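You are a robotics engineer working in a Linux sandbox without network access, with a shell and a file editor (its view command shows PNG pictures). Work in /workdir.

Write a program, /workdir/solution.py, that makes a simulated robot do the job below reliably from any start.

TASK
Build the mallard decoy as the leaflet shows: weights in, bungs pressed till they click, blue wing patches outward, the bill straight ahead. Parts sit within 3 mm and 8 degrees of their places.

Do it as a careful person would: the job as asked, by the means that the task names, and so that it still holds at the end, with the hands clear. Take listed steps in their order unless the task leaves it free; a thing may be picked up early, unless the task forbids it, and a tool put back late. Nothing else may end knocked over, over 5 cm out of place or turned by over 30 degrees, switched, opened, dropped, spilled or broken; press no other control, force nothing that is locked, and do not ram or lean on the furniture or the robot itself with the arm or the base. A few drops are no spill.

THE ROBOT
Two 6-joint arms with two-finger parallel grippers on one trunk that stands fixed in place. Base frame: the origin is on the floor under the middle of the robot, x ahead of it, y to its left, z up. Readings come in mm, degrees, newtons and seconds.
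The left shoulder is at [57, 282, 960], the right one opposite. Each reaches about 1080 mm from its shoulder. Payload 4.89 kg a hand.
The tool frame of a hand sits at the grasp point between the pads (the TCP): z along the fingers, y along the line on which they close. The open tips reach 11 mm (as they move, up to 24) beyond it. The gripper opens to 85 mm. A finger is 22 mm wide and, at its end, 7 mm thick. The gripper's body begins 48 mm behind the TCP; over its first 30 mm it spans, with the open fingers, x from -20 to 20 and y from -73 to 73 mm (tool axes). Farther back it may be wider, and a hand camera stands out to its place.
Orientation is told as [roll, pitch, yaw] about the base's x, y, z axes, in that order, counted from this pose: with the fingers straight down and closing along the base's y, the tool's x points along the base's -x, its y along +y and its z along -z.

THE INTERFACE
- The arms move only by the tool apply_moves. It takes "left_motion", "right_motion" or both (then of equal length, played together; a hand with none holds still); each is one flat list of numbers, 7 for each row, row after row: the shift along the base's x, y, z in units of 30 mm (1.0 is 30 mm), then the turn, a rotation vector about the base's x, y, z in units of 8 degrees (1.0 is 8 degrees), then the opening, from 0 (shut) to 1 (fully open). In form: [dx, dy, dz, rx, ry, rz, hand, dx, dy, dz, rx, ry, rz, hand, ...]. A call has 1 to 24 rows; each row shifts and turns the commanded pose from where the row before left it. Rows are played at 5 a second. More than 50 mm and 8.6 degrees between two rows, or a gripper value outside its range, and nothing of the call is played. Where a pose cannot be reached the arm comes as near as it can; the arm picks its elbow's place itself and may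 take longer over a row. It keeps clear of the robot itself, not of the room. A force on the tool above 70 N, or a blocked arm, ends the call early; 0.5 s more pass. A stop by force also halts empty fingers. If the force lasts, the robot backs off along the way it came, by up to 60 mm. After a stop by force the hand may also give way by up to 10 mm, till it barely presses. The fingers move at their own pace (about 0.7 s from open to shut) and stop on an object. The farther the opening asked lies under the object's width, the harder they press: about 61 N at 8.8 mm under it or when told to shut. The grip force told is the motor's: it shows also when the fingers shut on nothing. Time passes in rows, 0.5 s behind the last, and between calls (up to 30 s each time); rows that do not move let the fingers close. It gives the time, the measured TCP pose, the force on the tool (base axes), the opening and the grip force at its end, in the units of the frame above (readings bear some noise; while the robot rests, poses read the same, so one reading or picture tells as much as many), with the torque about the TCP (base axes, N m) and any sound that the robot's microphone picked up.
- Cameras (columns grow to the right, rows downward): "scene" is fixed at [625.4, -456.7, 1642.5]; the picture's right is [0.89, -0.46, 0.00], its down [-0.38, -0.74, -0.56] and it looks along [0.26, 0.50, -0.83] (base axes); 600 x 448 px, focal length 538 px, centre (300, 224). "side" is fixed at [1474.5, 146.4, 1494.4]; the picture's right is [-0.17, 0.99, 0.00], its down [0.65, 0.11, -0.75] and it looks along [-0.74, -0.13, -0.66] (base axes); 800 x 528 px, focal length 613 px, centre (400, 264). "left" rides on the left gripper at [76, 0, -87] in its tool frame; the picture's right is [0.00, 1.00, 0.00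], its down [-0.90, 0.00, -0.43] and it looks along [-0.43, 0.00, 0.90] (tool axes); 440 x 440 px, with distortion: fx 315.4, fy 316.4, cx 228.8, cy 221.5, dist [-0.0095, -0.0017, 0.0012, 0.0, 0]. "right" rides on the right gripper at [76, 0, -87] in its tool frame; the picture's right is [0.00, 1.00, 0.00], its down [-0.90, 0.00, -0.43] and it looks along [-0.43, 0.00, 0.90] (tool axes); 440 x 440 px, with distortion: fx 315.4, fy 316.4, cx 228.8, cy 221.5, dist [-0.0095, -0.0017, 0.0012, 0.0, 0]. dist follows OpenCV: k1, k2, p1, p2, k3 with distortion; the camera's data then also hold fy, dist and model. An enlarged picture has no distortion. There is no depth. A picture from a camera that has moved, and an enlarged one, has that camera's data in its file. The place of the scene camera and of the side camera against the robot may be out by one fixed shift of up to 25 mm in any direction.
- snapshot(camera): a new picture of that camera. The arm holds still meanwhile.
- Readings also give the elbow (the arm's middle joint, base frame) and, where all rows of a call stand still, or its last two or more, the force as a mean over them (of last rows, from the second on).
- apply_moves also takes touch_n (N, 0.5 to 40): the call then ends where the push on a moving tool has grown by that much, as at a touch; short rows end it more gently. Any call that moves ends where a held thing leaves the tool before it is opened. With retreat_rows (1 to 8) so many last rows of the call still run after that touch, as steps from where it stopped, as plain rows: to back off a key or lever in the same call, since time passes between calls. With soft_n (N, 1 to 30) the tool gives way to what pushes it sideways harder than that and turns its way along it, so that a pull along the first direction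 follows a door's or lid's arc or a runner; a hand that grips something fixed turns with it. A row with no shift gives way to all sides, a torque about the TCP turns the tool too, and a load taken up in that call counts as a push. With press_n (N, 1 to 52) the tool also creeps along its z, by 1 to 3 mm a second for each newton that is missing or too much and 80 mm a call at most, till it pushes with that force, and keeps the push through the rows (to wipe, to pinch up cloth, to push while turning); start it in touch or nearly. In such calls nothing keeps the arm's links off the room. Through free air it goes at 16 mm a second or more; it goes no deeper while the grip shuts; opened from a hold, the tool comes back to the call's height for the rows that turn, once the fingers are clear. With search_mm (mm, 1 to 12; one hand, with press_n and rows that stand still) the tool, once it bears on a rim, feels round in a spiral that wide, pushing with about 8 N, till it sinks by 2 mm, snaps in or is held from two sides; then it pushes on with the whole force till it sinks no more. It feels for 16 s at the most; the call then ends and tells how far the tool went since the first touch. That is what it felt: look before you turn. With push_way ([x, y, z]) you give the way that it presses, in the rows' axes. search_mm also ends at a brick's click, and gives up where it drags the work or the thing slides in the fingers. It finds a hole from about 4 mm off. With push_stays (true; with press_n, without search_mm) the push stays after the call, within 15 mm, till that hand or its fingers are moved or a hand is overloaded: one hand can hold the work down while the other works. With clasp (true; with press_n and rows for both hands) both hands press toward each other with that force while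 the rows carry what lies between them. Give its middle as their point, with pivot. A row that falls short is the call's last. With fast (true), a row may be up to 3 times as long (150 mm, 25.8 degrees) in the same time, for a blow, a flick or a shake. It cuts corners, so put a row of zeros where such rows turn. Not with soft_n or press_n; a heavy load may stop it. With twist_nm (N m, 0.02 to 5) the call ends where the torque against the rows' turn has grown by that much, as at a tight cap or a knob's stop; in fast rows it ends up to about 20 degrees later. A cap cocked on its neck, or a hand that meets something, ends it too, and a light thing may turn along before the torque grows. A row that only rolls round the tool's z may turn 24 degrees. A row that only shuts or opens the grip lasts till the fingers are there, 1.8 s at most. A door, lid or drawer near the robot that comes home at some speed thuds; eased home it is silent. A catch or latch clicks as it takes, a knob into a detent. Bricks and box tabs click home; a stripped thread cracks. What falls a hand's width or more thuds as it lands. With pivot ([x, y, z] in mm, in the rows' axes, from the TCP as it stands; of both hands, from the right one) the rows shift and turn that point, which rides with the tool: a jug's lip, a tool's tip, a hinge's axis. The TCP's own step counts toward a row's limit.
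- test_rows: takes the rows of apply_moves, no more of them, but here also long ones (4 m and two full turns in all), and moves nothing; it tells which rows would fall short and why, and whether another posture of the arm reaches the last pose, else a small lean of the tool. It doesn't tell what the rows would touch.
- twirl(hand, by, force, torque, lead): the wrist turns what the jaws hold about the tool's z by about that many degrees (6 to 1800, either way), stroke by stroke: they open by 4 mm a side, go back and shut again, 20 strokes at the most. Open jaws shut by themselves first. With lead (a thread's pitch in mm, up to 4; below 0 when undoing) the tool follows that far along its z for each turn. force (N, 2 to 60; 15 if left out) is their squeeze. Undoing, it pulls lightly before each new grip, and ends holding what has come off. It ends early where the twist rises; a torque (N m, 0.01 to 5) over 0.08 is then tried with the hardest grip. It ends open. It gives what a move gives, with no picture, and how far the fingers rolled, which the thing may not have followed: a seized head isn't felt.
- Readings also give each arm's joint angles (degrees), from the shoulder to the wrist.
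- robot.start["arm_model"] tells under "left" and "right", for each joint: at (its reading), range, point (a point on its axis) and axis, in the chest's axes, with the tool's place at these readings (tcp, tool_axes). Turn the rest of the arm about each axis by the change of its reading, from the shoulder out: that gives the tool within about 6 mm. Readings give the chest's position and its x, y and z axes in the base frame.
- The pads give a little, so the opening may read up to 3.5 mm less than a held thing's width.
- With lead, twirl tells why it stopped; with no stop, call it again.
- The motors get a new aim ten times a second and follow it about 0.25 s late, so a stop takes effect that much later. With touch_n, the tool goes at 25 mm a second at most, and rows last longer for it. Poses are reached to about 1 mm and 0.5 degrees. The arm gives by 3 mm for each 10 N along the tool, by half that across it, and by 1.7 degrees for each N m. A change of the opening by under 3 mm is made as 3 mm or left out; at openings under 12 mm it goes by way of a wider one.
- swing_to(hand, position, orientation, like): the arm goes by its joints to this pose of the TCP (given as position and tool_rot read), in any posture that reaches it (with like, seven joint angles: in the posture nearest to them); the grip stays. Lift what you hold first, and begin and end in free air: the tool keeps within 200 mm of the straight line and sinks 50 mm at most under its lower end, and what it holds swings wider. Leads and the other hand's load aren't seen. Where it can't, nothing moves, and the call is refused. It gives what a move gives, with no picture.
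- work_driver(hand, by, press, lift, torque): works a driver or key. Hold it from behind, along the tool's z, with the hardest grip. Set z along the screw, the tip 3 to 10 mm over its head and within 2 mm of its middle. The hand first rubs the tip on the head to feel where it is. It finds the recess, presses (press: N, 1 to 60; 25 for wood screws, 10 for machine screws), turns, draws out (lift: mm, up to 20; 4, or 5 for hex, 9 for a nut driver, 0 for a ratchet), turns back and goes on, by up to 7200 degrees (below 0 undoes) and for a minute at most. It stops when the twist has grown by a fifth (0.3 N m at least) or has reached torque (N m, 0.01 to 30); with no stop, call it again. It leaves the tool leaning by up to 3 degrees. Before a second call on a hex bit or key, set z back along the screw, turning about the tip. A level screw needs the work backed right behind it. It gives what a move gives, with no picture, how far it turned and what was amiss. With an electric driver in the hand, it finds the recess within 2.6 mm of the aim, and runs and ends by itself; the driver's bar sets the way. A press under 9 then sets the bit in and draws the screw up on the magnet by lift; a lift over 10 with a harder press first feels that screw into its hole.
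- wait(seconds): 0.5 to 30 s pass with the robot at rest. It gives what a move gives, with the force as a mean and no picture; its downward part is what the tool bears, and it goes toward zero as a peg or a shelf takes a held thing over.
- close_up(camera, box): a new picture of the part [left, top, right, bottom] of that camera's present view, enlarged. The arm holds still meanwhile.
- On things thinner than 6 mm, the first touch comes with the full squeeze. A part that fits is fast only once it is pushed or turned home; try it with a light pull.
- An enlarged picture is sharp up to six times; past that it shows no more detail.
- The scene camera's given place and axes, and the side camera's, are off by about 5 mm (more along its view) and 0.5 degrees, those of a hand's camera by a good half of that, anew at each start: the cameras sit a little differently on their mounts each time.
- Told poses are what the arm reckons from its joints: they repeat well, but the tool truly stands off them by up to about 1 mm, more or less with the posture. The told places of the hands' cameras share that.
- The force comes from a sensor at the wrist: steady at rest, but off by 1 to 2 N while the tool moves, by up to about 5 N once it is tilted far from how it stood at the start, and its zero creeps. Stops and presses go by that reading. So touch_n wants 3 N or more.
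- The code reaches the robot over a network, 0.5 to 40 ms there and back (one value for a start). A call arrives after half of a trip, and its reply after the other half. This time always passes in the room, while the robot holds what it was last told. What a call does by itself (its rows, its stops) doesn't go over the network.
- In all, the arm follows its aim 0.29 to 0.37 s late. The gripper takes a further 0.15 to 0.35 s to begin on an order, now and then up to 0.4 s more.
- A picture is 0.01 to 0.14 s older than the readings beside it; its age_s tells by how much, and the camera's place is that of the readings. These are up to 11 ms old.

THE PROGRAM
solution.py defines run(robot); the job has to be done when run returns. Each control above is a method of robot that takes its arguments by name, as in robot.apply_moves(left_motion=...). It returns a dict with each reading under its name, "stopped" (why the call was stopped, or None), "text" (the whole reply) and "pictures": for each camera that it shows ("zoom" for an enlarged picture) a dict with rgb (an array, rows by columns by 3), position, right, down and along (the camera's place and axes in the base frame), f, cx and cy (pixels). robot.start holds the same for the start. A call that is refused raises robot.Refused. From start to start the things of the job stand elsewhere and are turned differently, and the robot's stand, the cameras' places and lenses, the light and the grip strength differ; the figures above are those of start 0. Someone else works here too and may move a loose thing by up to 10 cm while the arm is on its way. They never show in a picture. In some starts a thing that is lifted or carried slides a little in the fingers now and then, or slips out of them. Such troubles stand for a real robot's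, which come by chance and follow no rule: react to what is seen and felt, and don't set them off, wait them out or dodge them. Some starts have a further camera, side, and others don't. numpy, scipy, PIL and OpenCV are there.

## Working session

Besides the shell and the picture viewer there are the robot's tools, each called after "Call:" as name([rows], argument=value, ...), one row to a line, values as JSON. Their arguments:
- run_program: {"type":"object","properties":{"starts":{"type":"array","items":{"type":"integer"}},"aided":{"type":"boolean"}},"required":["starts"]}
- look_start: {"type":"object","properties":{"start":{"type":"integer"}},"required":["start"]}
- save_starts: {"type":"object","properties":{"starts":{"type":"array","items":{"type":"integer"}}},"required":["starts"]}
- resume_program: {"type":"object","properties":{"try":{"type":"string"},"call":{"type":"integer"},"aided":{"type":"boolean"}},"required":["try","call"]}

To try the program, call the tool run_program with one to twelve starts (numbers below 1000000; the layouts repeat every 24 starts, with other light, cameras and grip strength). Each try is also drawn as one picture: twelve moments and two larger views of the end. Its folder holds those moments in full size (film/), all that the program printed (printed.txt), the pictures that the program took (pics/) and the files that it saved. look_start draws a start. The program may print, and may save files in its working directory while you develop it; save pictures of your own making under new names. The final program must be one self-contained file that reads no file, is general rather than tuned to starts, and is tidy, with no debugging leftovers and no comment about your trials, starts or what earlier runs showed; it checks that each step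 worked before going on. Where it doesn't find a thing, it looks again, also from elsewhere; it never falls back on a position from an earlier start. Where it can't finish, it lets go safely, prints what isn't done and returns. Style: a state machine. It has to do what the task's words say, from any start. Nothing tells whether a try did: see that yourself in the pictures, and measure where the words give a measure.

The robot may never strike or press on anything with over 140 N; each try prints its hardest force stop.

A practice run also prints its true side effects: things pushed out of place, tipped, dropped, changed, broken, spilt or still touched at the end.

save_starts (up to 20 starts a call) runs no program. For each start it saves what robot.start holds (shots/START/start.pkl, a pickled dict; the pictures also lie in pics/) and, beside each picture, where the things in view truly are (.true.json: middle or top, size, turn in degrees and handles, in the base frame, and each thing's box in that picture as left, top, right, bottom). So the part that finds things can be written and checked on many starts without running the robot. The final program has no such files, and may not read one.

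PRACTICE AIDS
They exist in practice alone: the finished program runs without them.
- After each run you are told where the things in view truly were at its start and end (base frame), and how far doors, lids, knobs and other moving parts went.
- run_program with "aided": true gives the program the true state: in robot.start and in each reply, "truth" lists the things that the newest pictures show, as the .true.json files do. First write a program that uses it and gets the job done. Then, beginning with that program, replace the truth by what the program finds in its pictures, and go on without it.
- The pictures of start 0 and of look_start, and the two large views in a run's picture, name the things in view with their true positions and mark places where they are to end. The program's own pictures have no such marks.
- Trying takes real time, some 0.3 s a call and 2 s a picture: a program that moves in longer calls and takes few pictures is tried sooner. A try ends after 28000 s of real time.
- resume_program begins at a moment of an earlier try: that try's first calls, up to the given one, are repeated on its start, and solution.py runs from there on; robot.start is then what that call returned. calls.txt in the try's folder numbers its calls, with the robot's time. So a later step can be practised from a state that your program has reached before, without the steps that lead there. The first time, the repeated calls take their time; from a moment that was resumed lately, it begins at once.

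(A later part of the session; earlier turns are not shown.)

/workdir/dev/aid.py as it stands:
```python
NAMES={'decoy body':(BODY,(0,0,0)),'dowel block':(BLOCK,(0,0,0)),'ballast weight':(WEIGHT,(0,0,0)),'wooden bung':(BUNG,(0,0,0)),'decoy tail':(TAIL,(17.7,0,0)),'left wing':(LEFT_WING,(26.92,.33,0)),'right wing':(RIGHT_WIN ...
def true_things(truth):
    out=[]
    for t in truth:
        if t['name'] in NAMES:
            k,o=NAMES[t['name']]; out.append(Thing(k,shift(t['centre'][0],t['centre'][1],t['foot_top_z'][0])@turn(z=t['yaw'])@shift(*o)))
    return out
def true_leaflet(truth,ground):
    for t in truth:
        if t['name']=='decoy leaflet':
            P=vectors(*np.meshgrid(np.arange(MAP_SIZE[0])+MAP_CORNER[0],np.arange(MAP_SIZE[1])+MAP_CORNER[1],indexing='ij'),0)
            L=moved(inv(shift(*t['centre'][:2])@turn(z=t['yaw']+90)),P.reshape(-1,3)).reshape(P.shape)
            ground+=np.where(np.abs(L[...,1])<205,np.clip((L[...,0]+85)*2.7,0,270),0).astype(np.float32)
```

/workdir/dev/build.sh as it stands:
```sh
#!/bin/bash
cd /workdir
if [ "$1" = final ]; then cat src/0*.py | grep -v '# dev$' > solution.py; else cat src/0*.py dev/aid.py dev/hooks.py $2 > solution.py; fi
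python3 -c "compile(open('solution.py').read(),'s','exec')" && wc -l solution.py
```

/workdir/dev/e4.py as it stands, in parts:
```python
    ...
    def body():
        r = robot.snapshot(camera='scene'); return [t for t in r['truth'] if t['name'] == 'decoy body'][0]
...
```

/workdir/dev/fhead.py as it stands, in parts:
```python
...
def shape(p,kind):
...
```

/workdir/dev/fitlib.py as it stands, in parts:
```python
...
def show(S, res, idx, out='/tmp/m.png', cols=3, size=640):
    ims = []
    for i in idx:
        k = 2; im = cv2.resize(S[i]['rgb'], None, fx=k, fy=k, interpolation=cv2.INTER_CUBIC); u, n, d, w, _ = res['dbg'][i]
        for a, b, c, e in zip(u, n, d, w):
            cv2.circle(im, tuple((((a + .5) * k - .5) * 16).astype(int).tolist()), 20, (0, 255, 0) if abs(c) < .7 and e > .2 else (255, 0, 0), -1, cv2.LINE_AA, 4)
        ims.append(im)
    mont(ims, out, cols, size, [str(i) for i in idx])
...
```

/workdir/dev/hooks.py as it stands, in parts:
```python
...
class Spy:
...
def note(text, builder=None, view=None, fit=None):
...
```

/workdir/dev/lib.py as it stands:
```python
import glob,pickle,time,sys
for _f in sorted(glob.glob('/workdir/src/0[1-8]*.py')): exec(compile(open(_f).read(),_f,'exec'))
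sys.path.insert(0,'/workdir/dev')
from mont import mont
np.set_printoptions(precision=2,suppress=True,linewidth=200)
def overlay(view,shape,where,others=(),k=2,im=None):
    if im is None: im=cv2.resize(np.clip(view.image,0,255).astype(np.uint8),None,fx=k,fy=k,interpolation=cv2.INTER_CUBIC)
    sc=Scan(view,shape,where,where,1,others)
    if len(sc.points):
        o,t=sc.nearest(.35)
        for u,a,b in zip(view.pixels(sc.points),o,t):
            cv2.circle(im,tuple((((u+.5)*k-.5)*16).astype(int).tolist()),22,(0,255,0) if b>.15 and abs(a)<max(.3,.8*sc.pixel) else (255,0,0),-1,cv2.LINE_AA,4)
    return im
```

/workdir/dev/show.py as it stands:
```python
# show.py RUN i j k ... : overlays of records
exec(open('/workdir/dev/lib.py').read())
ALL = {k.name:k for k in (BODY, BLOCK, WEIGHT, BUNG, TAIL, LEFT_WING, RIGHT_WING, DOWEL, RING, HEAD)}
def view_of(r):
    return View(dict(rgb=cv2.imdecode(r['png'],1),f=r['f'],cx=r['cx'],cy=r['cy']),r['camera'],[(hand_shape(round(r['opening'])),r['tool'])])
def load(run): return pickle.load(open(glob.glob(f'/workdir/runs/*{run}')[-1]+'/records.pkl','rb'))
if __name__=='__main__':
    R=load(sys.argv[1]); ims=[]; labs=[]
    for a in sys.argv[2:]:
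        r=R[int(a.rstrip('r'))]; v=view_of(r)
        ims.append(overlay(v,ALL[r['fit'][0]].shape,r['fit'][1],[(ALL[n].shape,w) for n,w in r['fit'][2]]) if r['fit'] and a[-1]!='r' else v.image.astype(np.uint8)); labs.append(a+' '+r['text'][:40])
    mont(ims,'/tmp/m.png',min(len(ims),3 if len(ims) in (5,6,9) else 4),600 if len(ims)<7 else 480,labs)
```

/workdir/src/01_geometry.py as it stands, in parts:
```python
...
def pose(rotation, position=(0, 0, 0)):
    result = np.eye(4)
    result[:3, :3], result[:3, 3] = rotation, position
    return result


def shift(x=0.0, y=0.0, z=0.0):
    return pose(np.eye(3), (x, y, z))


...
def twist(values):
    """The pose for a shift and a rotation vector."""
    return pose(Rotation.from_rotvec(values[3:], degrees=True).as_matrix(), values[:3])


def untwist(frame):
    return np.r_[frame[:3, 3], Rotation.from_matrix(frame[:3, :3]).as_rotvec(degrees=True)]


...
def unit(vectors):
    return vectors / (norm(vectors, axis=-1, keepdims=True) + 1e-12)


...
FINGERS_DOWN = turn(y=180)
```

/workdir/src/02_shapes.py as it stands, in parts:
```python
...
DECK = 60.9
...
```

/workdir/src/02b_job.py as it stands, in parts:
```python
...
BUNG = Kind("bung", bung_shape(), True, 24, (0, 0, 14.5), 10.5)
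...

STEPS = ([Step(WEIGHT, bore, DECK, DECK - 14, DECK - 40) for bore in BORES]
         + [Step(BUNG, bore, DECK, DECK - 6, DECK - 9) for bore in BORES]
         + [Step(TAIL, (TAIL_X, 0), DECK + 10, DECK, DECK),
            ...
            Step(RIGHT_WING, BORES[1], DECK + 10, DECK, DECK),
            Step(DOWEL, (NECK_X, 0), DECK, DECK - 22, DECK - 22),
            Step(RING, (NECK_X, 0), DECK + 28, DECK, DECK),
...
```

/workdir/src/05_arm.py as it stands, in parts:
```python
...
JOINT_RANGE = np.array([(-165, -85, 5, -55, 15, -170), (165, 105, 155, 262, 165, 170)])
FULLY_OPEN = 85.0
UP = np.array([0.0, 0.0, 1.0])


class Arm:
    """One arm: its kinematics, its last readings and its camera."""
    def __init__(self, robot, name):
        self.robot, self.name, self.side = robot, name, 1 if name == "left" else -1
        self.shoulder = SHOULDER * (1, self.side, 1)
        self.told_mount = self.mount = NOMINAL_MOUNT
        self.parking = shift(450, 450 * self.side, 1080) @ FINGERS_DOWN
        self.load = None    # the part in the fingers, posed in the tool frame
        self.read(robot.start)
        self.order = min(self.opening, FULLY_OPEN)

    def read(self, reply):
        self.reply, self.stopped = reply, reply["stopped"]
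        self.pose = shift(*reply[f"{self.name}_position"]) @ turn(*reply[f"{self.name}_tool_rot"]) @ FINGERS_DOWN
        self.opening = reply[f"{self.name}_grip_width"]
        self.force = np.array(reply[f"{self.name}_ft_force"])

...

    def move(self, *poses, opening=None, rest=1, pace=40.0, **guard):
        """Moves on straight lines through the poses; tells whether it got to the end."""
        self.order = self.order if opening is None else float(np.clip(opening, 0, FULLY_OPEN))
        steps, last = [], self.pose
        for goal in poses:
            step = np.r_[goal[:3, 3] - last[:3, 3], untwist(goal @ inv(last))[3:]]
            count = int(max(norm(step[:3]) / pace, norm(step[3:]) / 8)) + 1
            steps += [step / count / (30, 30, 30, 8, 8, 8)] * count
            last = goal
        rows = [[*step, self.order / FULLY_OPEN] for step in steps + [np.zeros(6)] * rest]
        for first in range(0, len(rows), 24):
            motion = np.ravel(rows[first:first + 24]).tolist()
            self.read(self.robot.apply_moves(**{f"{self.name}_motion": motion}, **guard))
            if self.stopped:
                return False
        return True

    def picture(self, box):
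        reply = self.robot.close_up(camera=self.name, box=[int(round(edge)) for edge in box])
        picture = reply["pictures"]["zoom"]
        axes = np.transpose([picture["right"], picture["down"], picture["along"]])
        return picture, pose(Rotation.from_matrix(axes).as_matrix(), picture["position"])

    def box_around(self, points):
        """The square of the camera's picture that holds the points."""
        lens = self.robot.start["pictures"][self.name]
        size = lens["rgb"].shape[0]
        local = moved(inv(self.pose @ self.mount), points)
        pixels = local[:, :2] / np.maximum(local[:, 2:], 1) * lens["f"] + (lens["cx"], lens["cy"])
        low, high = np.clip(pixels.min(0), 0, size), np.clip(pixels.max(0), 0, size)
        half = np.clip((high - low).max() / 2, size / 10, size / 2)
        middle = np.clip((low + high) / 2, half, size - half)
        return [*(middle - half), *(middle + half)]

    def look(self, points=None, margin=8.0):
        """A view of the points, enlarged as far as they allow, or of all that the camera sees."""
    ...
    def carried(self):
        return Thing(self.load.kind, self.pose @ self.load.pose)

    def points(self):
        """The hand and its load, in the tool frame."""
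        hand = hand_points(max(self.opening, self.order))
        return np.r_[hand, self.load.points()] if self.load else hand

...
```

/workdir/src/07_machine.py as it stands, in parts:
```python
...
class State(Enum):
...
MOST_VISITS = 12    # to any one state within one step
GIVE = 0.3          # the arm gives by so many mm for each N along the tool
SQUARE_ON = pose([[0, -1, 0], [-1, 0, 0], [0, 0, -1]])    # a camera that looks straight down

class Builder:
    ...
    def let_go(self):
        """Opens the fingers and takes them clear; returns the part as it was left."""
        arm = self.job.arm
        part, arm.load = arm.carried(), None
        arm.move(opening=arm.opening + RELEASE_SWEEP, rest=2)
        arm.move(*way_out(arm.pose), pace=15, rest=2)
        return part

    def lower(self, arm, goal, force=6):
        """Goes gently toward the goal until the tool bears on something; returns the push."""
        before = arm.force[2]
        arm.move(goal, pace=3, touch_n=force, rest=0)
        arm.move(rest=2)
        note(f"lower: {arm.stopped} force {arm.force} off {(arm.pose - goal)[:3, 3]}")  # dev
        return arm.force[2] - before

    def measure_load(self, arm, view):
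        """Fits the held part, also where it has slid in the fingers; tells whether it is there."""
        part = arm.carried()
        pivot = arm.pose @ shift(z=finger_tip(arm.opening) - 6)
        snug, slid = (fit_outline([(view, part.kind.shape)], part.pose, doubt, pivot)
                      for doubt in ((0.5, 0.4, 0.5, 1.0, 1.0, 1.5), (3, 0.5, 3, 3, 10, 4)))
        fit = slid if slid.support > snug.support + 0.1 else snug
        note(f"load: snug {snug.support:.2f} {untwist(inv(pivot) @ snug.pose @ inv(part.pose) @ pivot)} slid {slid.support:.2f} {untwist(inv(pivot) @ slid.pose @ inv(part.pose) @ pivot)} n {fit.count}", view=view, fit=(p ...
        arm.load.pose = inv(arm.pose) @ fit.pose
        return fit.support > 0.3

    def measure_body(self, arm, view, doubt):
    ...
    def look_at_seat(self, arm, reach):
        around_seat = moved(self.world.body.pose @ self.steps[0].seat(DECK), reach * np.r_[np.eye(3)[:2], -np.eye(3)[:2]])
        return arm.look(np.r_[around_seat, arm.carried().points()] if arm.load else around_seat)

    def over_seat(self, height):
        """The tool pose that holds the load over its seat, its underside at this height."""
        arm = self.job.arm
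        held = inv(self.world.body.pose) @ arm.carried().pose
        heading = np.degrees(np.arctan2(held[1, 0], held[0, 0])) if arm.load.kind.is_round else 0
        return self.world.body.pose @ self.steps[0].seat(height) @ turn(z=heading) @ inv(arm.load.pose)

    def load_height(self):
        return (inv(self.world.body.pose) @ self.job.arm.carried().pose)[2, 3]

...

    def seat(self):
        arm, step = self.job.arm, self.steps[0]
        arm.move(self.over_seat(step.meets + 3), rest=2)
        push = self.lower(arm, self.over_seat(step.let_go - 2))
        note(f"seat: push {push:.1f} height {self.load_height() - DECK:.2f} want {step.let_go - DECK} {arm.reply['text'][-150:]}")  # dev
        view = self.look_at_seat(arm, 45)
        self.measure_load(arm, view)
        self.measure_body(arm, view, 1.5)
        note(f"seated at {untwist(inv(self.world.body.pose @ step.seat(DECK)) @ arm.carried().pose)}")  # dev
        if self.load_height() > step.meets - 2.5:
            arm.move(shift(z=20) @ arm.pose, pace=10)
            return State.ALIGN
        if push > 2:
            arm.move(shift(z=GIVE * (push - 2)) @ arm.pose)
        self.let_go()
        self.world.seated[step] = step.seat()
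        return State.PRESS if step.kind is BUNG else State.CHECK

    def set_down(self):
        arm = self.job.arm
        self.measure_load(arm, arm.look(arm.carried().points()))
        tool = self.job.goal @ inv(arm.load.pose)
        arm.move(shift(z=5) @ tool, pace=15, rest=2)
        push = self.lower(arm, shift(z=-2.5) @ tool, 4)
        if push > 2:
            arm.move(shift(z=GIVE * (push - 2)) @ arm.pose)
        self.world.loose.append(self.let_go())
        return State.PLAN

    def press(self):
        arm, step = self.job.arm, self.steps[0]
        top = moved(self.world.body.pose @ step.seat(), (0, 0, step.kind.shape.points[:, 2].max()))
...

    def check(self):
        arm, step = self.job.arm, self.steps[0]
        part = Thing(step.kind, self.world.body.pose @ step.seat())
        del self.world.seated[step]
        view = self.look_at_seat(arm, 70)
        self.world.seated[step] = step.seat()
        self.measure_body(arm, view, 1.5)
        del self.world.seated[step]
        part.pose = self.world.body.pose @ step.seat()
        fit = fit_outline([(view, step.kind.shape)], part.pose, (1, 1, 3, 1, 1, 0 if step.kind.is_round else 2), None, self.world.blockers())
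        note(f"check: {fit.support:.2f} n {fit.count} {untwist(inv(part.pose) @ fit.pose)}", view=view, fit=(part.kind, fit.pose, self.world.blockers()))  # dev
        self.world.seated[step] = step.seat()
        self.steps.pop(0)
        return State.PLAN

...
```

View /tmp/m.png

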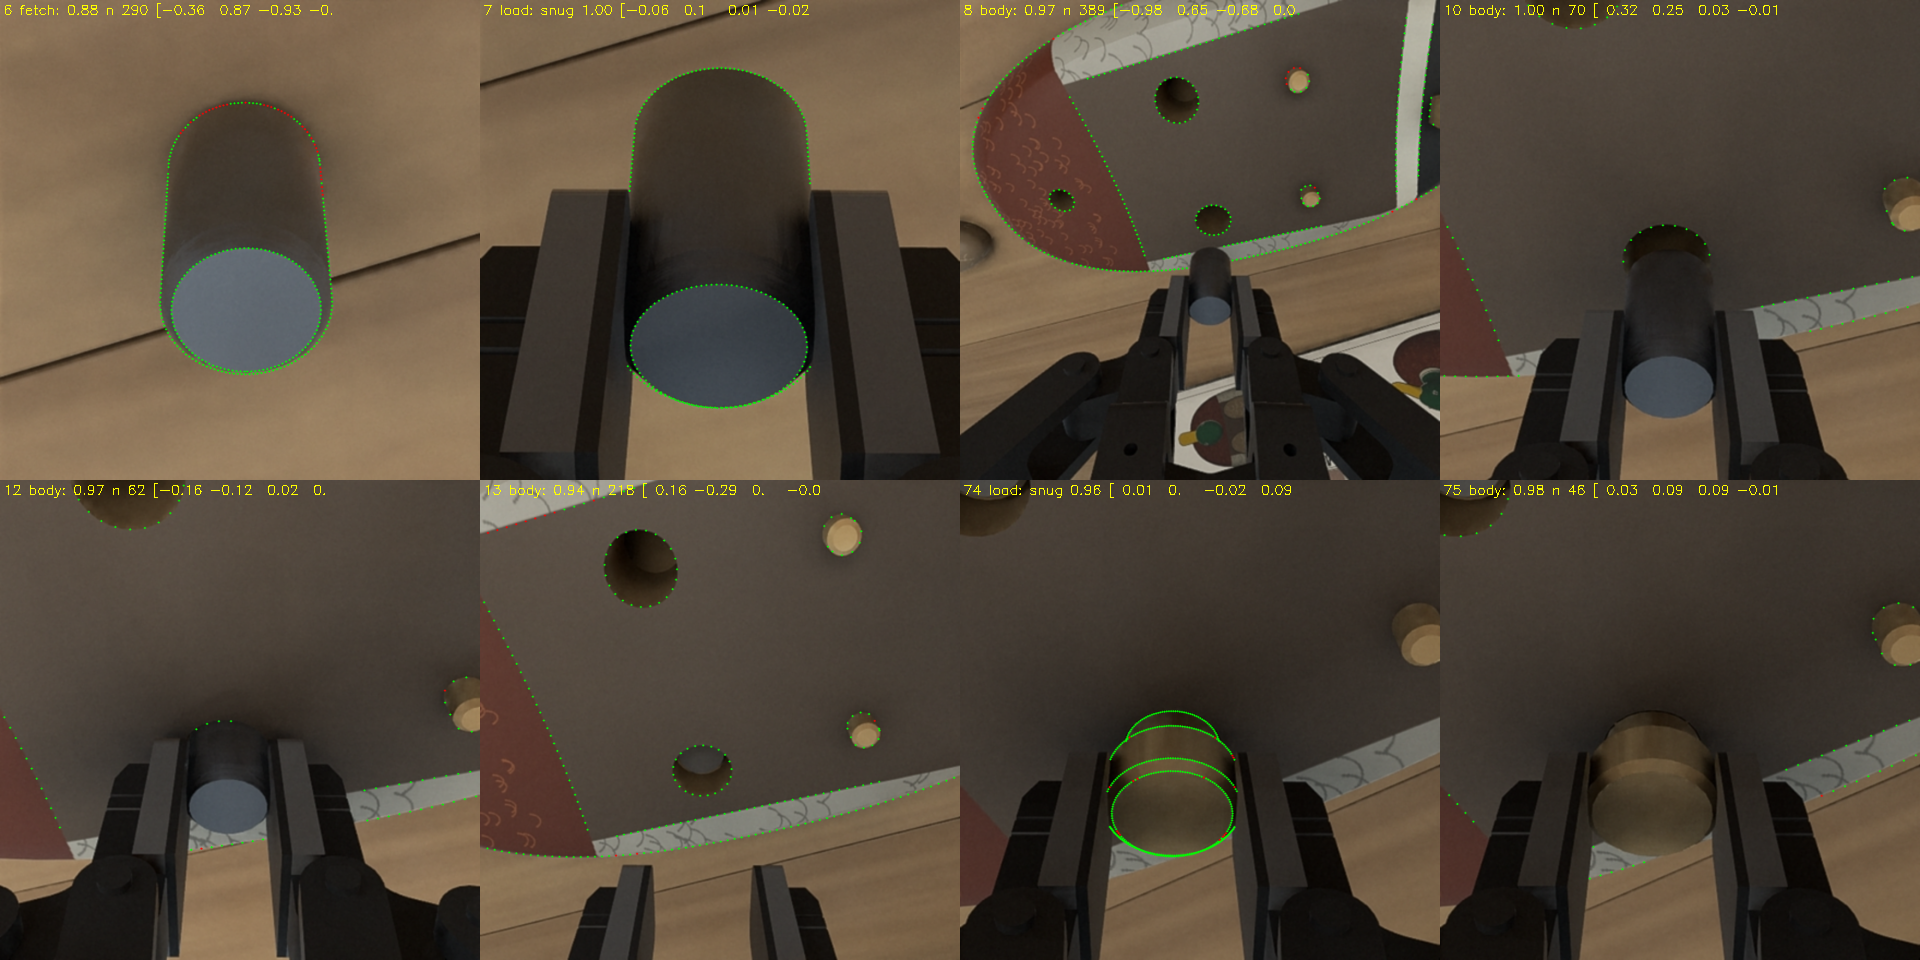

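```bash
cd /workdir; cat > dev/x1.py <<'EOF'
def run(robot):
    a = Arm(Spy(robot), 'left'); a.order = 0; T = a.pose.copy()
    print(robot.start['text'])
    def rep(tag, goal=T): print(tag, 'd', (a.pose - goal)[:3, 3], 'rot', untwist(a.pose @ inv(goal))[3:], 'F', a.force, 'w', a.opening, a.stopped, a.reply['time_s'], flush=True)
    for z in (10, 0, -3, 10, -3):
        g = shift(z=z) @ T; a.move(g, rest=2); rep(f'to {z}', g)
        a.move(rest=3); rep('   rest', g)
    a.move(shift(z=-15) @ T, pace=3, touch_n=6, rest=0); rep('touch'); print(a.reply['text'][:600])
    for f in (6, 12, 18, 24, 30, 36, 44, 50):
        a.move(rest=5, press_n=f, push_way=[0, 0, -1]); rep(f'press {f}')
        print([l for l in a.reply['text'].split('\n') if not l.startswith(('left_', 'right_', 'chest'))])
    a.look()
EOF
dev/build.sh dev dev/x1.py
```

```text
1303 solution.py
```

Call:
resume_program(try="008_start5", call=79, aided=true)

```text
start 5: the program crashed; ended at 163 s after 19 calls; force stops 0; side effects: dc body is still touched; dc bung0 is still touched; picture: runs/009_start5/film.png
truly, at the start (base frame, mm): decoy body middle [854.0, 1.0, 775.0], turned -94.0 degrees; ballast weight middle [776.0, 363.0, 755.0], turned -20.0 degrees; left wing middle [724.0, -391.0, 754.0], turned 14.0 degrees; ballast weight middle [967.0, 152.0, 755.0], turned 119.0 degrees; right wing middle [872.0, -260.0, 754.0], turned 85.0 degrees; decoy tail middle [874.0, 205.0, 756.0], turned -162.0 degrees; neck dowel middle [702.0, -149.0, 771.0], turned -91.0 degrees; neck ring middle [728.0, 182.0, 744.0], turned -139.0 degrees; decoy head middle [682.0, -236.0, 772.0], turned -157.0 degrees; wooden bung middle [876.0, 283.0, 749.0], turned -153.0 degrees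; wooden bung middle [965.0, 202.0, 749.0], turned 54.0 degrees; dowel block middle [702.0, -149.0, 750.0], turned -91.0 degrees
truly, at the end (base frame, mm): decoy body middle [855.0, 1.0, 775.0], turned -94.0 degrees; ballast weight middle [884.0, -17.0, 775.0], turned -4.0 degrees; left wing middle [724.0, -391.0, 754.0], turned 14.0 degrees; ballast weight middle [822.0, -13.0, 775.0], turned 26.0 degrees; right wing middle [872.0, -260.0, 754.0], turned 85.0 degrees; decoy tail middle [874.0, 205.0, 756.0], turned -162.0 degrees; neck dowel middle [702.0, -149.0, 771.0], turned -91.0 degrees; neck ring middle [728.0, 182.0, 744.0], turned -139.0 degrees; decoy head middle [682.0, -236.0, 772.0], turned -157.0 degrees; wooden bung middle [885.0, -17.0, 801.0], turned -49.0 degrees; wooden bung middle [965.0, 202.0, 749.0], turned 54.0 degrees; dowel block middle [702.0, -149.0, 750.0], turned -91.0 degrees; decoy leaflet middle [1181.0, 48.0, 873.0], turned -80.0 degrees
 -14.1, 834.5]
left_tool_rot: [-0.4, -10.0, -34.0]
left_ft_force: [0.7, 0.2, 0.3]
left_ft_torque: [-0.05, 0.02, 0.0]
left_grip_width: 23.5
left_gripper_force: 47.0
left_joint angles: [18.7, 67.8, 0.0, 31.7, 109.0, 87.0, -15.0]
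left_elbow: [430.2, 287.2, 1121.0]
right_position: [450.2, -449.9, 1079.9]
right_tool_rot: [0.3, 0.0, -0.1]
right_ft_force: [-0.4, -0.6, -0.5]
right_ft_torque: [0.09, -0.05, -0.01]
right_grip_width: 85.1
right_gripper_force: 0.0
right_joint angles: [-24.6, -16.6, 0.0, 113.2, 96.5, 89.8, -24.4]
right_elbow: [-48.1, -362.9, 1367.0]
left 
press 6 d [ 0.4 -0.1 -8.5] rot [-0.14 -0.03 -0.02] F [-0.7  0.7  5.3] w 23.5 None 150.7
['time_s: 150.7', "left joints allow a turn about the tool's z of: [160.0, -190.0]"]
press 12 d [ 0.4  0.  -9.2] rot [-0.11 -0.17 -0.  ] F [-2.   1.3 11.7] w 23.5 None 152.4
['time_s: 152.4', "left joints allow a turn about the tool's z of: [160.0, -190.0]"]
press 18 d [ 0.4  0.  -9.7] rot [-0.17 -0.25 -0.  ] F [-3.4  1.8 17.9] w 23.5 None 154.2
['time_s: 154.2', "left joints allow a turn about the tool's z of: [160.0, -190.0]"]
press 24 d [  0.4   0.1 -11. ] rot [-0.22 -0.33  0.  ] F [-4.4  2.4 22.3] w 23.5 None 155.9
['time_s: 155.9', "left joints allow a turn about the tool's z of: [160.0, -190.0]"]
press 30 d [  0.4   0.1 -11.2] rot [-0.25 -0.55  0.02] F [-6.6  3.3 29.9] w 23.5 None 157.6
['time_s: 157.6', "left joints allow a turn about the tool's z of: [160.0, -190.0]"]
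      ~~ heard: snap
press 36 d [  0.6  -0.3 -15.9] rot [-0.37 -0.72  0.02] F [-4.4  2.9 30.1] w 23.5 None 159.3
['time_s: 159.3', "left joints allow a turn about the tool's z of: [160.0, -190.0]", 'heard: snap']
press 44 d [  0.6  -0.1 -17.1] rot [-0.37 -1.08 -0.15] F [-7.5  4.4 43.7] w 23.5 None 161.1
['time_s: 161.1', "left joints allow a turn about the tool's z of: [160.0, -190.0]"]
press 50 d [  0.6  -0.1 -17.1] rot [-0.37 -1.08 -0.05] F [-9.3  5.5 50.4] w 23.5 None 162.8
['time_s: 162.8', "left joints allow a turn about the tool's z of: [160.0, -190.0]"]
Traceback (most recent call last):
  File "solution.py", line 1303, in run
    a.look()
    ~~~~~~^^
  File "solution.py", line 684, in look
    size = self.robot.start["pictures"][self.name]["rgb"].shape[0]
           ~~~~~~~~~~~~~~~~~~~~~~~~~~~~^^^^^^^^^^^
KeyError: 'left'
```

```bash
cd /workdir; cut -c1-220 runs/009_start5/printed.txt | sed -n 20,60p
```

```text
left_joint angles: [18.7, 67.8, 0.0, 31.7, 109.0, 87.0, -15.0]
left_elbow: [430.2, 287.2, 1121.0]
right_position: [450.2, -449.9, 1079.9]
right_tool_rot: [0.3, 0.0, -0.1]
right_ft_force: [-0.4, -0.6, -0.5]
right_ft_torque: [0.09, -0.05, -0.01]
right_grip_width: 85.1
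right_gripper_force: 0.0
right_joint angles: [-24.6, -16.6, 0.0, 113.2, 96.5, 89.8, -24.4]
right_elbow: [-48.1, -362.9, 1367.0]
left 
press 6 d [ 0.4 -0.1 -8.5] rot [-0.14 -0.03 -0.02] F [-0.7  0.7  5.3] w 23.5 None 150.7
['time_s: 150.7', "left joints allow a turn about the tool's z of: [160.0, -190.0]"]
press 12 d [ 0.4  0.  -9.2] rot [-0.11 -0.17 -0.  ] F [-2.   1.3 11.7] w 23.5 None 152.4
['time_s: 152.4', "left joints allow a turn about the tool's z of: [160.0, -190.0]"]
press 18 d [ 0.4  0.  -9.7] rot [-0.17 -0.25 -0.  ] F [-3.4  1.8 17.9] w 23.5 None 154.2
['time_s: 154.2', "left joints allow a turn about the tool's z of: [160.0, -190.0]"]
press 24 d [  0.4   0.1 -11. ] rot [-0.22 -0.33  0.  ] F [-4.4  2.4 22.3] w 23.5 None 155.9
['time_s: 155.9', "left joints allow a turn about the tool's z of: [160.0, -190.0]"]
press 30 d [  0.4   0.1 -11.2] rot [-0.25 -0.55  0.02] F [-6.6  3.3 29.9] w 23.5 None 157.6
['time_s: 157.6', "left joints allow a turn about the tool's z of: [160.0, -190.0]"]
      ~~ heard: snap
press 36 d [  0.6  -0.3 -15.9] rot [-0.37 -0.72  0.02] F [-4.4  2.9 30.1] w 23.5 None 159.3
['time_s: 159.3', "left joints allow a turn about the tool's z of: [160.0, -190.0]", 'heard: snap']
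press 44 d [  0.6  -0.1 -17.1] rot [-0.37 -1.08 -0.15] F [-7.5  4.4 43.7] w 23.5 None 161.1
['time_s: 161.1', "left joints allow a turn about the tool's z of: [160.0, -190.0]"]
press 50 d [  0.6  -0.1 -17.1] rot [-0.37 -1.08 -0.05] F [-9.3  5.5 50.4] w 23.5 None 162.8
['time_s: 162.8', "left joints allow a turn about the tool's z of: [160.0, -190.0]"]
Traceback (most recent call last):
  File "solution.py", line 1303, in run
    a.look()
    ~~~~~~^^
  File "solution.py", line 684, in look
    size = self.robot.start["pictures"][self.name]["rgb"].shape[0]
           ~~~~~~~~~~~~~~~~~~~~~~~~~~~~^^^^^^^^^^^
KeyError: 'left'
```

```bash
cd /workdir; cut -c1-220 runs/009_start5/printed.txt | sed -n 1,19p
```

```text
2.27 times; it has an f, cx and cy of its own
to 10 d [-0.3 -0.1  0.1] rot [ 0.52 -0.11 -0.01] F [ 0.3  0.4 -0.1] w 23.5 None 135.4
   rest d [-0.3  0.   0.1] rot [ 0.52 -0.11 -0.01] F [ 0.3  0.  -0.1] w 23.5 None 136.7
to 0 d [-0.5  0.1 -0.2] rot [-0.28 -0.06  0.06] F [0.  0.4 0.6] w 23.5 None 138.1
   rest d [-0.5  0.2 -0.1] rot [-0.28 -0.06  0.06] F [0.1 0.6 0.5] w 23.5 None 139.4
to -3 d [0.7 0.1 0.1] rot [-0.28 -0.06  0.06] F [-0.4  0.7  0.3] w 23.5 None 140.7
   rest d [0.7 0.  0.2] rot [ 0.22 -0.03  0.03] F [-0.3  0.6  0.2] w 23.5 None 142.0
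to 10 d [-0.6 -0.1 -0.2] rot [-0.28 -0.06  0.06] F [0.3 0.3 0.3] w 23.5 None 143.3
   rest d [-0.6 -0.1 -0.3] rot [-0.28 -0.06  0.06] F [ 0.5  0.2 -0.2] w 23.5 None 144.7
to -3 d [0.6 0.1 0.3] rot [ 0.24 -0.17  0.05] F [0.2 0.2 0.3] w 23.5 None 146.0
   rest d [0.6 0.1 0.4] rot [ 0.24 -0.17  0.05] F [0.3 0.7 0.3] w 23.5 None 147.3
touch d [ 0.5 -0.1 -8.5] rot [-0.08  0.06 -0.02] F [0.7 0.2 0.3] w 23.5 stopped in row 5 (left hand): the force on the tool changed by as much as was asked; the commanded pose now lies on the row's line, as far along as 
time_s: 149.0
left_position: [883.1, -14.1, 834.5]
left_tool_rot: [-0.4, -10.0, -34.0]
left_ft_force: [0.7, 0.2, 0.3]
left_ft_torque: [-0.05, 0.02, 0.0]
left_grip_width: 23.5
left_gripper_force: 47.0
```

```bash
cd /workdir; cat > dev/x1.py <<'EOF'
def run(robot):
    a = Arm(Spy(robot), 'left'); a.order = 0; T = a.pose.copy(); c = np.zeros(6); C0 = a.picture([100,100,300,300])[1]
    def go(d, pic=False):
        nonlocal c
        d = np.array(d, float); c = c + d
        a.read(robot.apply_moves(left_motion=[*(d / (30, 30, 30, 8, 8, 8)), 0] + [0] * 14))
        m = np.r_[(a.pose - T)[:3, 3], untwist(a.pose @ inv(T))[3:]]
        s = ''
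        if pic:
            P = a.picture([100,100,300,300])[1] @ inv(C0) @ T; s = np.r_[(P - T)[:3, 3], untwist(P @ inv(T))[3:]] - c
        print('cmd', c, 'err', m - c, s, flush=True)
    for k in range(8): go([.25, 0, 0, 0, 0, 0], k % 2)
    for k in range(8): go([-.25, 0, 0, 0, 0, 0])
    for k in range(6): go([0, .25, 0, 0, 0, 0])
    for k in range(8): go([0, 0, 0, .15, 0, 0], True)
    for z in (10, -10, -3, 13, -13, -5, -5, 13): go([0, 0, z, 0, 0, 0], True)
EOF
dev/build.sh dev dev/x1.py
```

```text
1307 solution.py
```

Call:
resume_program(try="008_start5", call=76)

```text
start 5: the program ran to its end; ended at 183 s after 59 calls; force stops 0; side effects: dc bung0 is still touched; picture: runs/010_start5/film.png
truly, at the start (base frame, mm): decoy body middle [854.0, 1.0, 775.0], turned -94.0 degrees; ballast weight middle [776.0, 363.0, 755.0], turned -20.0 degrees; left wing middle [724.0, -391.0, 754.0], turned 14.0 degrees; ballast weight middle [967.0, 152.0, 755.0], turned 119.0 degrees; right wing middle [872.0, -260.0, 754.0], turned 85.0 degrees; decoy tail middle [874.0, 205.0, 756.0], turned -162.0 degrees; neck dowel middle [702.0, -149.0, 771.0], turned -91.0 degrees; neck ring middle [728.0, 182.0, 744.0], turned -139.0 degrees; decoy head middle [682.0, -236.0, 772.0], turned -157.0 degrees; wooden bung middle [876.0, 283.0, 749.0], turned -153.0 degrees; wooden bung middle [965.0, 202.0, 749.0], turned 54.0 degrees; dowel block middle [702.0, -149.0, 750.0], turned -91.0 degrees
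truly, at the end (base frame, mm): decoy body middle [854.0, 1.0, 775.0], turned -94.0 degrees; ballast weight middle [884.0, -17.0, 775.0], turned -4.0 degrees; left wing middle [724.0, -391.0, 754.0], turned 14.0 degrees; ballast weight middle [822.0, -13.0, 775.0], turned 26.0 degrees; right wing middle [872.0, -260.0, 754.0], turned 85.0 degrees; decoy tail middle [874.0, 205.0, 756.0], turned -162.0 degrees; neck dowel middle [702.0, -149.0, 771.0], turned -91.0 degrees; neck ring middle [728.0, 182.0, 744.0], turned -139.0 degrees; decoy head middle [682.0, -236.0, 772.0], turned -157.0 degrees; wooden bung middle [884.0, -15.0, 846.0], turned -49.0 degrees; wooden bung middle [965.0, 202.0, 749.0], turned 54.0 degrees; dowel block middle [702.0, -149.0, 750.0], turned -91.0 degrees; decoy leaflet middle [1181.0, 48.0, 873.0], turned -80.0 degrees
15 -0.1  -0.2   0.    0.    0.  ] 
cmd [0.5 0.  0.  0.  0.  0. ] err [ 0.1 -0.1 -0.2  0.   0.   0. ] 
cmd [0.25 0.   0.   0.   0.   0.  ] err [ 0.35 -0.1  -0.2   0.    0.    0.  ] 
cmd [0. 0. 0. 0. 0. 0.] err [-0.3  0.1 -0.1  0.   0.   0. ] 
cmd [0.   0.25 0.   0.   0.   0.  ] err [-0.3  -0.15 -0.3   0.    0.    0.  ] 
cmd [0.  0.5 0.  0.  0.  0. ] err [-0.3 -0.4 -0.2  0.   0.   0. ] 
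cmd [0.   0.75 0.   0.   0.   0.  ] err [-0.3  -0.65 -0.2   0.    0.    0.  ] 
cmd [0. 1. 0. 0. 0. 0.] err [-0.3  0.  -0.1  0.   0.   0. ] 
cmd [0.   1.25 0.   0.   0.   0.  ] err [-0.3  -0.25 -0.2   0.    0.    0.  ] 
cmd [0.  1.5 0.  0.  0.  0. ] err [-0.3 -0.5 -0.2  0.   0.   0. ] 
cmd [0.   1.5  0.   0.15 0.   0.  ] err [-0.4  -0.6  -0.2   0.37 -0.11 -0.01] [-0.89 -0.56 -0.13  0.36 -0.02 -0.01]
cmd [0.  1.5 0.  0.3 0.  0. ] err [-0.3  -0.6  -0.1   0.22 -0.11 -0.01] [-0.87 -0.46 -0.01  0.21 -0.03 -0.01]
cmd [0.   1.5  0.   0.45 0.   0.  ] err [-0.3  -0.6  -0.1   0.07 -0.11 -0.01] [-0.87 -0.56 -0.11  0.06 -0.03 -0.01]
cmd [0.  1.5 0.  0.6 0.  0. ] err [-0.4  -0.7  -0.3   0.41 -0.08  0.05] [-0.59 -0.62 -0.16  0.4  -0.09 -0.  ]
cmd [0.   1.5  0.   0.75 0.   0.  ] err [-0.3  -0.7  -0.1   0.26 -0.08  0.05] [-0.58 -0.63 -0.05  0.24 -0.09 -0.  ]
cmd [0.  1.5 0.  0.9 0.  0. ] err [-0.3  -0.7  -0.2   0.11 -0.08  0.05] [-0.58 -0.53 -0.05  0.1  -0.09 -0.  ]
cmd [0.   1.5  0.   1.05 0.   0.  ] err [-0.3  -0.7  -0.2  -0.04 -0.08  0.05] [-0.58 -0.53 -0.05 -0.06 -0.09 -0.  ]
cmd [0.  1.5 0.  1.2 0.  0. ] err [-0.2  -0.6  -0.1   0.34 -0.19  0.03] [-0.81 -0.36 -0.12  0.3  -0.14  0.01]
cmd [ 0.   1.5 10.   1.2  0.   0. ] err [-0.3  -0.4   0.    0.25 -0.14  0.02] [-0.71 -0.18 -0.01  0.3  -0.15 -0.  ]
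cmd [0.  1.5 0.  1.2 0.  0. ] err [-0.3  -0.3  -0.4   0.25 -0.14  0.02] [-0.71 -0.18 -0.01  0.3  -0.15  0.  ]
cmd [ 0.   1.5 -3.   1.2  0.   0. ] err [-0.4  -0.4  -0.2   0.25 -0.14  0.02] [-0.63 -0.3   0.08  0.3  -0.14 -0.01]
cmd [ 0.   1.5 10.   1.2  0.   0. ] err [-0.2  -0.7  -0.3   0.25 -0.14  0.02] [-0.52 -0.48 -0.02  0.3  -0.14 -0.01]
cmd [ 0.   1.5 -3.   1.2  0.   0. ] err [-0.1  -0.5  -0.6   0.25 -0.14  0.02] [-0.42 -0.46 -0.43  0.32 -0.15 -0.  ]
cmd [ 0.   1.5 -8.   1.2  0.   0. ] err [-0.2  -0.5  -0.2   0.25 -0.14  0.02] [-0.71 -0.3   0.01  0.29 -0.16 -0.01]
cmd [  0.    1.5 -13.    1.2   0.    0. ] err [-0.1  -0.3  -0.1   0.25 -0.14  0.02] [-0.41 -0.51  0.01  0.29 -0.16 -0.02]
cmd [0.  1.5 0.  1.2 0.  0. ] err [ 0.1  -0.2   0.2   0.25 -0.14  0.02] [-0.28 -0.26  0.3   0.31 -0.17  0.  ]
```

```bash
cd /workdir; cut -c1-220 runs/010_start5/printed.txt
```

```text
cmd [0.25 0.   0.   0.   0.   0.  ] err [-0.35  0.1   0.    0.    0.    0.  ] 
cmd [0.5 0.  0.  0.  0.  0. ] err [-0.6  0.1  0.   0.   0.   0. ] [-0.51  0.1  -0.01  0.01  0.   -0.01]
cmd [0.75 0.   0.   0.   0.   0.  ] err [-0.85  0.1   0.    0.    0.    0.  ] 
cmd [1. 0. 0. 0. 0. 0.] err [-0.6  0.  -0.1  0.   0.   0. ] [-0.52 -0.01 -0.11  0.01  0.01 -0.01]
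cmd [1.25 0.   0.   0.   0.   0.  ] err [-0.85  0.   -0.1   0.    0.    0.  ] 
cmd [1.5 0.  0.  0.  0.  0. ] err [-1.1  0.  -0.1  0.   0.   0. ] [-1.12 -0.01 -0.01  0.01  0.01 -0.01]
cmd [1.75 0.   0.   0.   0.   0.  ] err [-0.15  0.   -0.2   0.    0.    0.  ] 
cmd [2. 0. 0. 0. 0. 0.] err [-0.4  0.  -0.2  0.   0.   0. ] [-0.49 -0.01 -0.19  0.   -0.01 -0.01]
cmd [1.75 0.   0.   0.   0.   0.  ] err [-0.15  0.   -0.2   0.    0.    0.  ] 
cmd [1.5 0.  0.  0.  0.  0. ] err [ 0.1  0.  -0.2  0.   0.   0. ] 
cmd [1.25 0.   0.   0.   0.   0.  ] err [-0.65 -0.1  -0.2   0.    0.    0.  ] 
cmd [1. 0. 0. 0. 0. 0.] err [-0.4 -0.1 -0.2  0.   0.   0. ] 
cmd [0.75 0.   0.   0.   0.   0.  ] err [-0.15 -0.1  -0.2   0.    0.    0.  ] 
cmd [0.5 0.  0.  0.  0.  0. ] err [ 0.1 -0.1 -0.2  0.   0.   0. ] 
cmd [0.25 0.   0.   0.   0.   0.  ] err [ 0.35 -0.1  -0.2   0.    0.    0.  ] 
cmd [0. 0. 0. 0. 0. 0.] err [-0.3  0.1 -0.1  0.   0.   0. ] 
cmd [0.   0.25 0.   0.   0.   0.  ] err [-0.3  -0.15 -0.3   0.    0.    0.  ] 
cmd [0.  0.5 0.  0.  0.  0. ] err [-0.3 -0.4 -0.2  0.   0.   0. ] 
cmd [0.   0.75 0.   0.   0.   0.  ] err [-0.3  -0.65 -0.2   0.    0.    0.  ] 
cmd [0. 1. 0. 0. 0. 0.] err [-0.3  0.  -0.1  0.   0.   0. ] 
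cmd [0.   1.25 0.   0.   0.   0.  ] err [-0.3  -0.25 -0.2   0.    0.    0.  ] 
cmd [0.  1.5 0.  0.  0.  0. ] err [-0.3 -0.5 -0.2  0.   0.   0. ] 
cmd [0.   1.5  0.   0.15 0.   0.  ] err [-0.4  -0.6  -0.2   0.37 -0.11 -0.01] [-0.89 -0.56 -0.13  0.36 -0.02 -0.01]
cmd [0.  1.5 0.  0.3 0.  0. ] err [-0.3  -0.6  -0.1   0.22 -0.11 -0.01] [-0.87 -0.46 -0.01  0.21 -0.03 -0.01]
cmd [0.   1.5  0.   0.45 0.   0.  ] err [-0.3  -0.6  -0.1   0.07 -0.11 -0.01] [-0.87 -0.56 -0.11  0.06 -0.03 -0.01]
cmd [0.  1.5 0.  0.6 0.  0. ] err [-0.4  -0.7  -0.3   0.41 -0.08  0.05] [-0.59 -0.62 -0.16  0.4  -0.09 -0.  ]
cmd [0.   1.5  0.   0.75 0.   0.  ] err [-0.3  -0.7  -0.1   0.26 -0.08  0.05] [-0.58 -0.63 -0.05  0.24 -0.09 -0.  ]
cmd [0.  1.5 0.  0.9 0.  0. ] err [-0.3  -0.7  -0.2   0.11 -0.08  0.05] [-0.58 -0.53 -0.05  0.1  -0.09 -0.  ]
cmd [0.   1.5  0.   1.05 0.   0.  ] err [-0.3  -0.7  -0.2  -0.04 -0.08  0.05] [-0.58 -0.53 -0.05 -0.06 -0.09 -0.  ]
cmd [0.  1.5 0.  1.2 0.  0. ] err [-0.2  -0.6  -0.1   0.34 -0.19  0.03] [-0.81 -0.36 -0.12  0.3  -0.14  0.01]
cmd [ 0.   1.5 10.   1.2  0.   0. ] err [-0.3  -0.4   0.    0.25 -0.14  0.02] [-0.71 -0.18 -0.01  0.3  -0.15 -0.  ]
cmd [0.  1.5 0.  1.2 0.  0. ] err [-0.3  -0.3  -0.4   0.25 -0.14  0.02] [-0.71 -0.18 -0.01  0.3  -0.15  0.  ]
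cmd [ 0.   1.5 -3.   1.2  0.   0. ] err [-0.4  -0.4  -0.2   0.25 -0.14  0.02] [-0.63 -0.3   0.08  0.3  -0.14 -0.01]
cmd [ 0.   1.5 10.   1.2  0.   0. ] err [-0.2  -0.7  -0.3   0.25 -0.14  0.02] [-0.52 -0.48 -0.02  0.3  -0.14 -0.01]
cmd [ 0.   1.5 -3.   1.2  0.   0. ] err [-0.1  -0.5  -0.6   0.25 -0.14  0.02] [-0.42 -0.46 -0.43  0.32 -0.15 -0.  ]
cmd [ 0.   1.5 -8.   1.2  0.   0. ] err [-0.2  -0.5  -0.2   0.25 -0.14  0.02] [-0.71 -0.3   0.01  0.29 -0.16 -0.01]
cmd [  0.    1.5 -13.    1.2   0.    0. ] err [-0.1  -0.3  -0.1   0.25 -0.14  0.02] [-0.41 -0.51  0.01  0.29 -0.16 -0.02]
cmd [0.  1.5 0.  1.2 0.  0. ] err [ 0.1  -0.2   0.2   0.25 -0.14  0.02] [-0.28 -0.26  0.3   0.31 -0.17  0.  ]
```

```bash
cd /workdir; python3 - <<'EOF'
import sys; sys.argv=['x']; __name__='x'
exec(open('dev/show.py').read())
R=load('008_start5'); seen=set()
for r in R[:62]:
    if r['call'] in seen: continue
    seen.add(r['call']); T=r['tool']
    print(r['call'],T[:3,3],Rotation.from_matrix((T@inv(FINGERS_DOWN))[:3,:3]).as_euler('xyz',degrees=True),r['text'][:12])
EOF
```

```text
20 [ 828.4   404.6  1074.96] [ -0.04  25.48 171.8 ] survey
22 [ 829.41  239.72 1075.11] [  0.04  25.86 161.88] survey
24 [ 832.33   75.32 1075.39] [  0.07  25.57 149.81] survey
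29 [ 828.51 -400.94 1079.94] [  -0.34   25.29 -172.53] survey
31 [ 829.98 -236.03 1079.8 ] [  -0.09   25.09 -162.43] survey
33 [ 831.11  -72.9  1080.48] [  -0.16   25.12 -149.93] survey
37 [773.83 363.47 831.57] [  0.22  -9.83 -20.01] fetch: 0.88 
41 [774.34 364.96 831.75] [ -0.28  -9.92 -19.91] load: snug 1
43 [881.95 -15.29 878.31] [ -0.5   -9.82 -18.83] body: 0.97 n
45 [882.89 -14.31 850.03] [  0.    -9.72 -18.91] load: snug 0
49 [883.96 -14.25 827.76] [ -0.61  -9.31 -18.81] load: snug 0
52 [884.06 -14.45 877.81] [ -0.62  -9.31 -18.81] body: 0.94 n
54 [964.32 153.35 832.41] [ -0.08 -15.1  -16.3 ] fetch: 0.89 
58 [964.34 153.85 831.55] [ -0.08 -15.1  -15.8 ] load: snug 1
60 [823.38  -8.48 878.13] [  -0.1   -15.31 -108.8 ] body: 0.95 n
62 [824.3   -7.73 849.67] [   0.29  -14.7  -108.89] load: snug 0
66 [823.38  -8.88 826.62] [  -0.11  -15.3  -108.79] load: snug 0
69 [823.02  -8.72 876.61] [  -0.11  -15.29 -108.8 ] body: 0.87 n
71 [878.18 284.94 825.73] [   0.07   -9.91 -138.07] fetch: 0.93 
75 [877.66 285.82 825.  ] [  -0.32  -10.23 -137.99] load: snug 0
77 [882.85 -14.18 871.07] [ -0.3  -10.01 -33.98] body: 0.97 n
79 [882.85 -14.04 842.91] [ -0.29 -10.01 -33.99] load: snug 0
83 [882.76 -14.17 834.25] [ -0.21 -10.2  -34.  ] load: snug 0
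85 [882.58 -14.27 854.72] [ -0.2  -10.21 -34.01] body: 0.94 n
87 [882.42 -13.98 843.52] [ -0.2  -10.21 -34.01] load: snug 0
91 [882.8  -14.12 834.58] [ -0.39  -9.91 -33.99] load: snug 0
93 [882.8  -14.13 854.54] [ -0.41  -9.88 -33.99] body: 0.96 n
95 [882.07 -13.06 843.59] [ -0.19 -10.31 -34.01] load: snug 0
99 [882.88 -14.37 834.11] [ -0.19 -10.32 -34.01] load: snug 0
101 [882.74 -14.47 854.52] [ -0.2  -10.32 -34.01] body: 0.95 n
103 [882.68 -14.46 842.89] [ -0.19 -10.31 -34.01] load: snug 0
107 [883.08 -14.11 834.5 ] [ -0.6  -10.2  -33.91] load: snug 0
109 [883.06 -14.35 854.58] [ -0.59 -10.19 -33.92] body: 0.94 n
111 [882.91 -14.45 843.27] [ -0.12  -9.94 -34.01] load: snug 0
115 [883.13 -14.16 834.41] [ -0.17 -10.21 -34.02] load: snug 0
117 [882.58 -14.08 854.68] [ -0.19 -10.22 -34.01] body: 0.96 n
119 [882.82 -13.87 843.01] [ -0.18 -10.21 -34.02] load: snug 0
123 [883.02 -14.04 834.42] [ -0.19 -10.21 -34.02] load: snug 0
125 [883.18 -14.22 854.82] [ -0.19 -10.21 -34.01] body: 0.96 n
127 [882.83 -13.47 843.12] [ -0.18 -10.21 -34.02] load: snug 0
131 [883.21 -14.1  834.43] [ -0.4  -9.8 -34. ] load: snug 0
133 [882.96 -14.13 854.82] [ -0.4   -9.79 -33.99] body: 0.97 n
```

```bash
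cd /workdir; python3 - <<'EOF'
p='src/05_arm.py'; s=open(p).read()
s=s.replace('''        for goal in poses:
            step =''','''        for goal in map(self.on_raster, poses):
            step =''')
s=s.replace('''    def move(self, *poses''','''    def on_raster(self, goal):
        """The arm goes by whole millimetres and half degrees; this is the nearest such goal."""
        way = np.rint(goal[:3, 3] - self.pose[:3, 3])
        spin = twist(np.r_[0, 0, 0, np.rint(2 * untwist(goal @ inv(self.pose))[3:]) / 2])
        return pose((spin @ self.pose)[:3, :3], self.pose[:3, 3] + way)

    def move(self, *poses''')
s=s.replace('''        self.told_mount = self.mount''','''        self.lens = robot.start["pictures"][name]
        self.told_mount = self.mount''')
s=s.replace('''        lens = self.robot.start["pictures"][self.name]
        size = lens["rgb"].shape[0]''','''        lens, size = self.lens, len(self.lens["rgb"])''').replace('''size = self.robot.start["pictures"][self.name]["rgb"].shape[0]''','''size = len(self.lens["rgb"])''')
s=s.replace('''    def picture(self, box):''','''    def lower(self, depth, force=6):
        """Goes gently down; tells whether it touched something."""
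        return not self.move(shift(z=-depth) @ self.pose, pace=3, touch_n=force, rest=0)

    def press(self, force, rows=6, **guard):
        """Pushes straight down, and eases off again; tells whether a snap was heard."""
        along = self.pose[:3, 2]
        free = self.force[2]
        self.move(rest=rows, press_n=force, push_way=unit(0.5 * along[2] * -along - UP).tolist(), **guard)
        heard = "snap" in self.reply["text"] or "click" in self.reply["text"]
        note(f"press {force}: F {self.force} z {self.pose[2, 3]:.1f} {[l for l in self.reply['text'].splitlines() if not l.startswith(('left', 'right', 'chest', 'time'))]}")  # dev
        for _ in range(3):
            self.move(rest=2)
            note(f"  after: F {self.force} z {self.pose[2, 3]:.1f}")  # dev
            if self.force[2] - free < 4:
                break
            self.move(shift(z=GIVE * (self.force[2] - free)) @ self.pose, pace=5, rest=0)
        return heard

    def picture(self, box):''')
s=s.replace("FULLY_OPEN = 85.0\n","FULLY_OPEN = 85.0\nGIVE = 0.22    # the arm gives by about so many mm for each N\n")
open(p,'w').write(s)

p='src/07_machine.py'; s=open(p).read()
s=s.replace("GIVE = 0.3          # the arm gives by so many mm for each N along the tool\n","")
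a=s.index("    def lower(self, arm"); b=s.index("    def measure_load")
s=s[:a]+s[b:]
a=s.index("    def seat(self):"); b=s.index("    def check(self):")
s=s[:a]+'''    def seat(self):
        arm, step = self.job.arm, self.steps[0]
        arm.move(self.over_seat(step.meets + 3), rest=2)
        note(f"over: {untwist(inv(self.world.body.pose @ step.seat(DECK)) @ arm.carried().pose)}")  # dev
        touched = arm.lower(self.load_height() - step.let_go + 3)
        note(f"seat: touched {touched} height {self.load_height() - DECK:.2f} want {step.let_go - DECK} F {arm.force}")  # dev
        if step.kind is BUNG:
            arm.press(52)
        elif touched:
            arm.press(15)
        view = self.look_at_seat(arm, 45)
        self.measure_load(arm, view)
        self.measure_body(arm, view, 1.5)
        note(f"seated at {untwist(inv(self.world.body.pose @ step.seat(DECK)) @ arm.carried().pose)}")  # dev
        if self.load_height() > step.meets - 2.5:
            arm.move(shift(z=20) @ arm.pose, pace=10)
            return State.ALIGN
        self.let_go()
        self.world.seated[step] = step.seat()
        return State.CHECK

    def set_down(self):
        arm = self.job.arm
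        self.measure_load(arm, arm.look(arm.carried().points()))
        arm.move(shift(z=5) @ self.job.goal @ inv(arm.load.pose), pace=15, rest=2)
        touched = arm.lower(9, 4)
        note(f"set down: {touched} {untwist(arm.carried().pose)}")  # dev
        self.world.loose.append(self.let_go())
        return State.PLAN

'''+s[b:]
open(p,'w').write(s)
p='src/02b_job.py'; s=open(p).read()
s=s.replace("DECK - 14, DECK - 40)","DECK - 12, DECK - 41)").replace("DECK, DECK - 6, DECK - 9)","DECK, DECK - 9, DECK - 9)").replace("DECK, DECK - 22, DECK - 22)","DECK, DECK - 26, DECK - 22)")
open(p,'w').write(s)
EOF
dev/build.sh
```

```text
1294 solution.py
```

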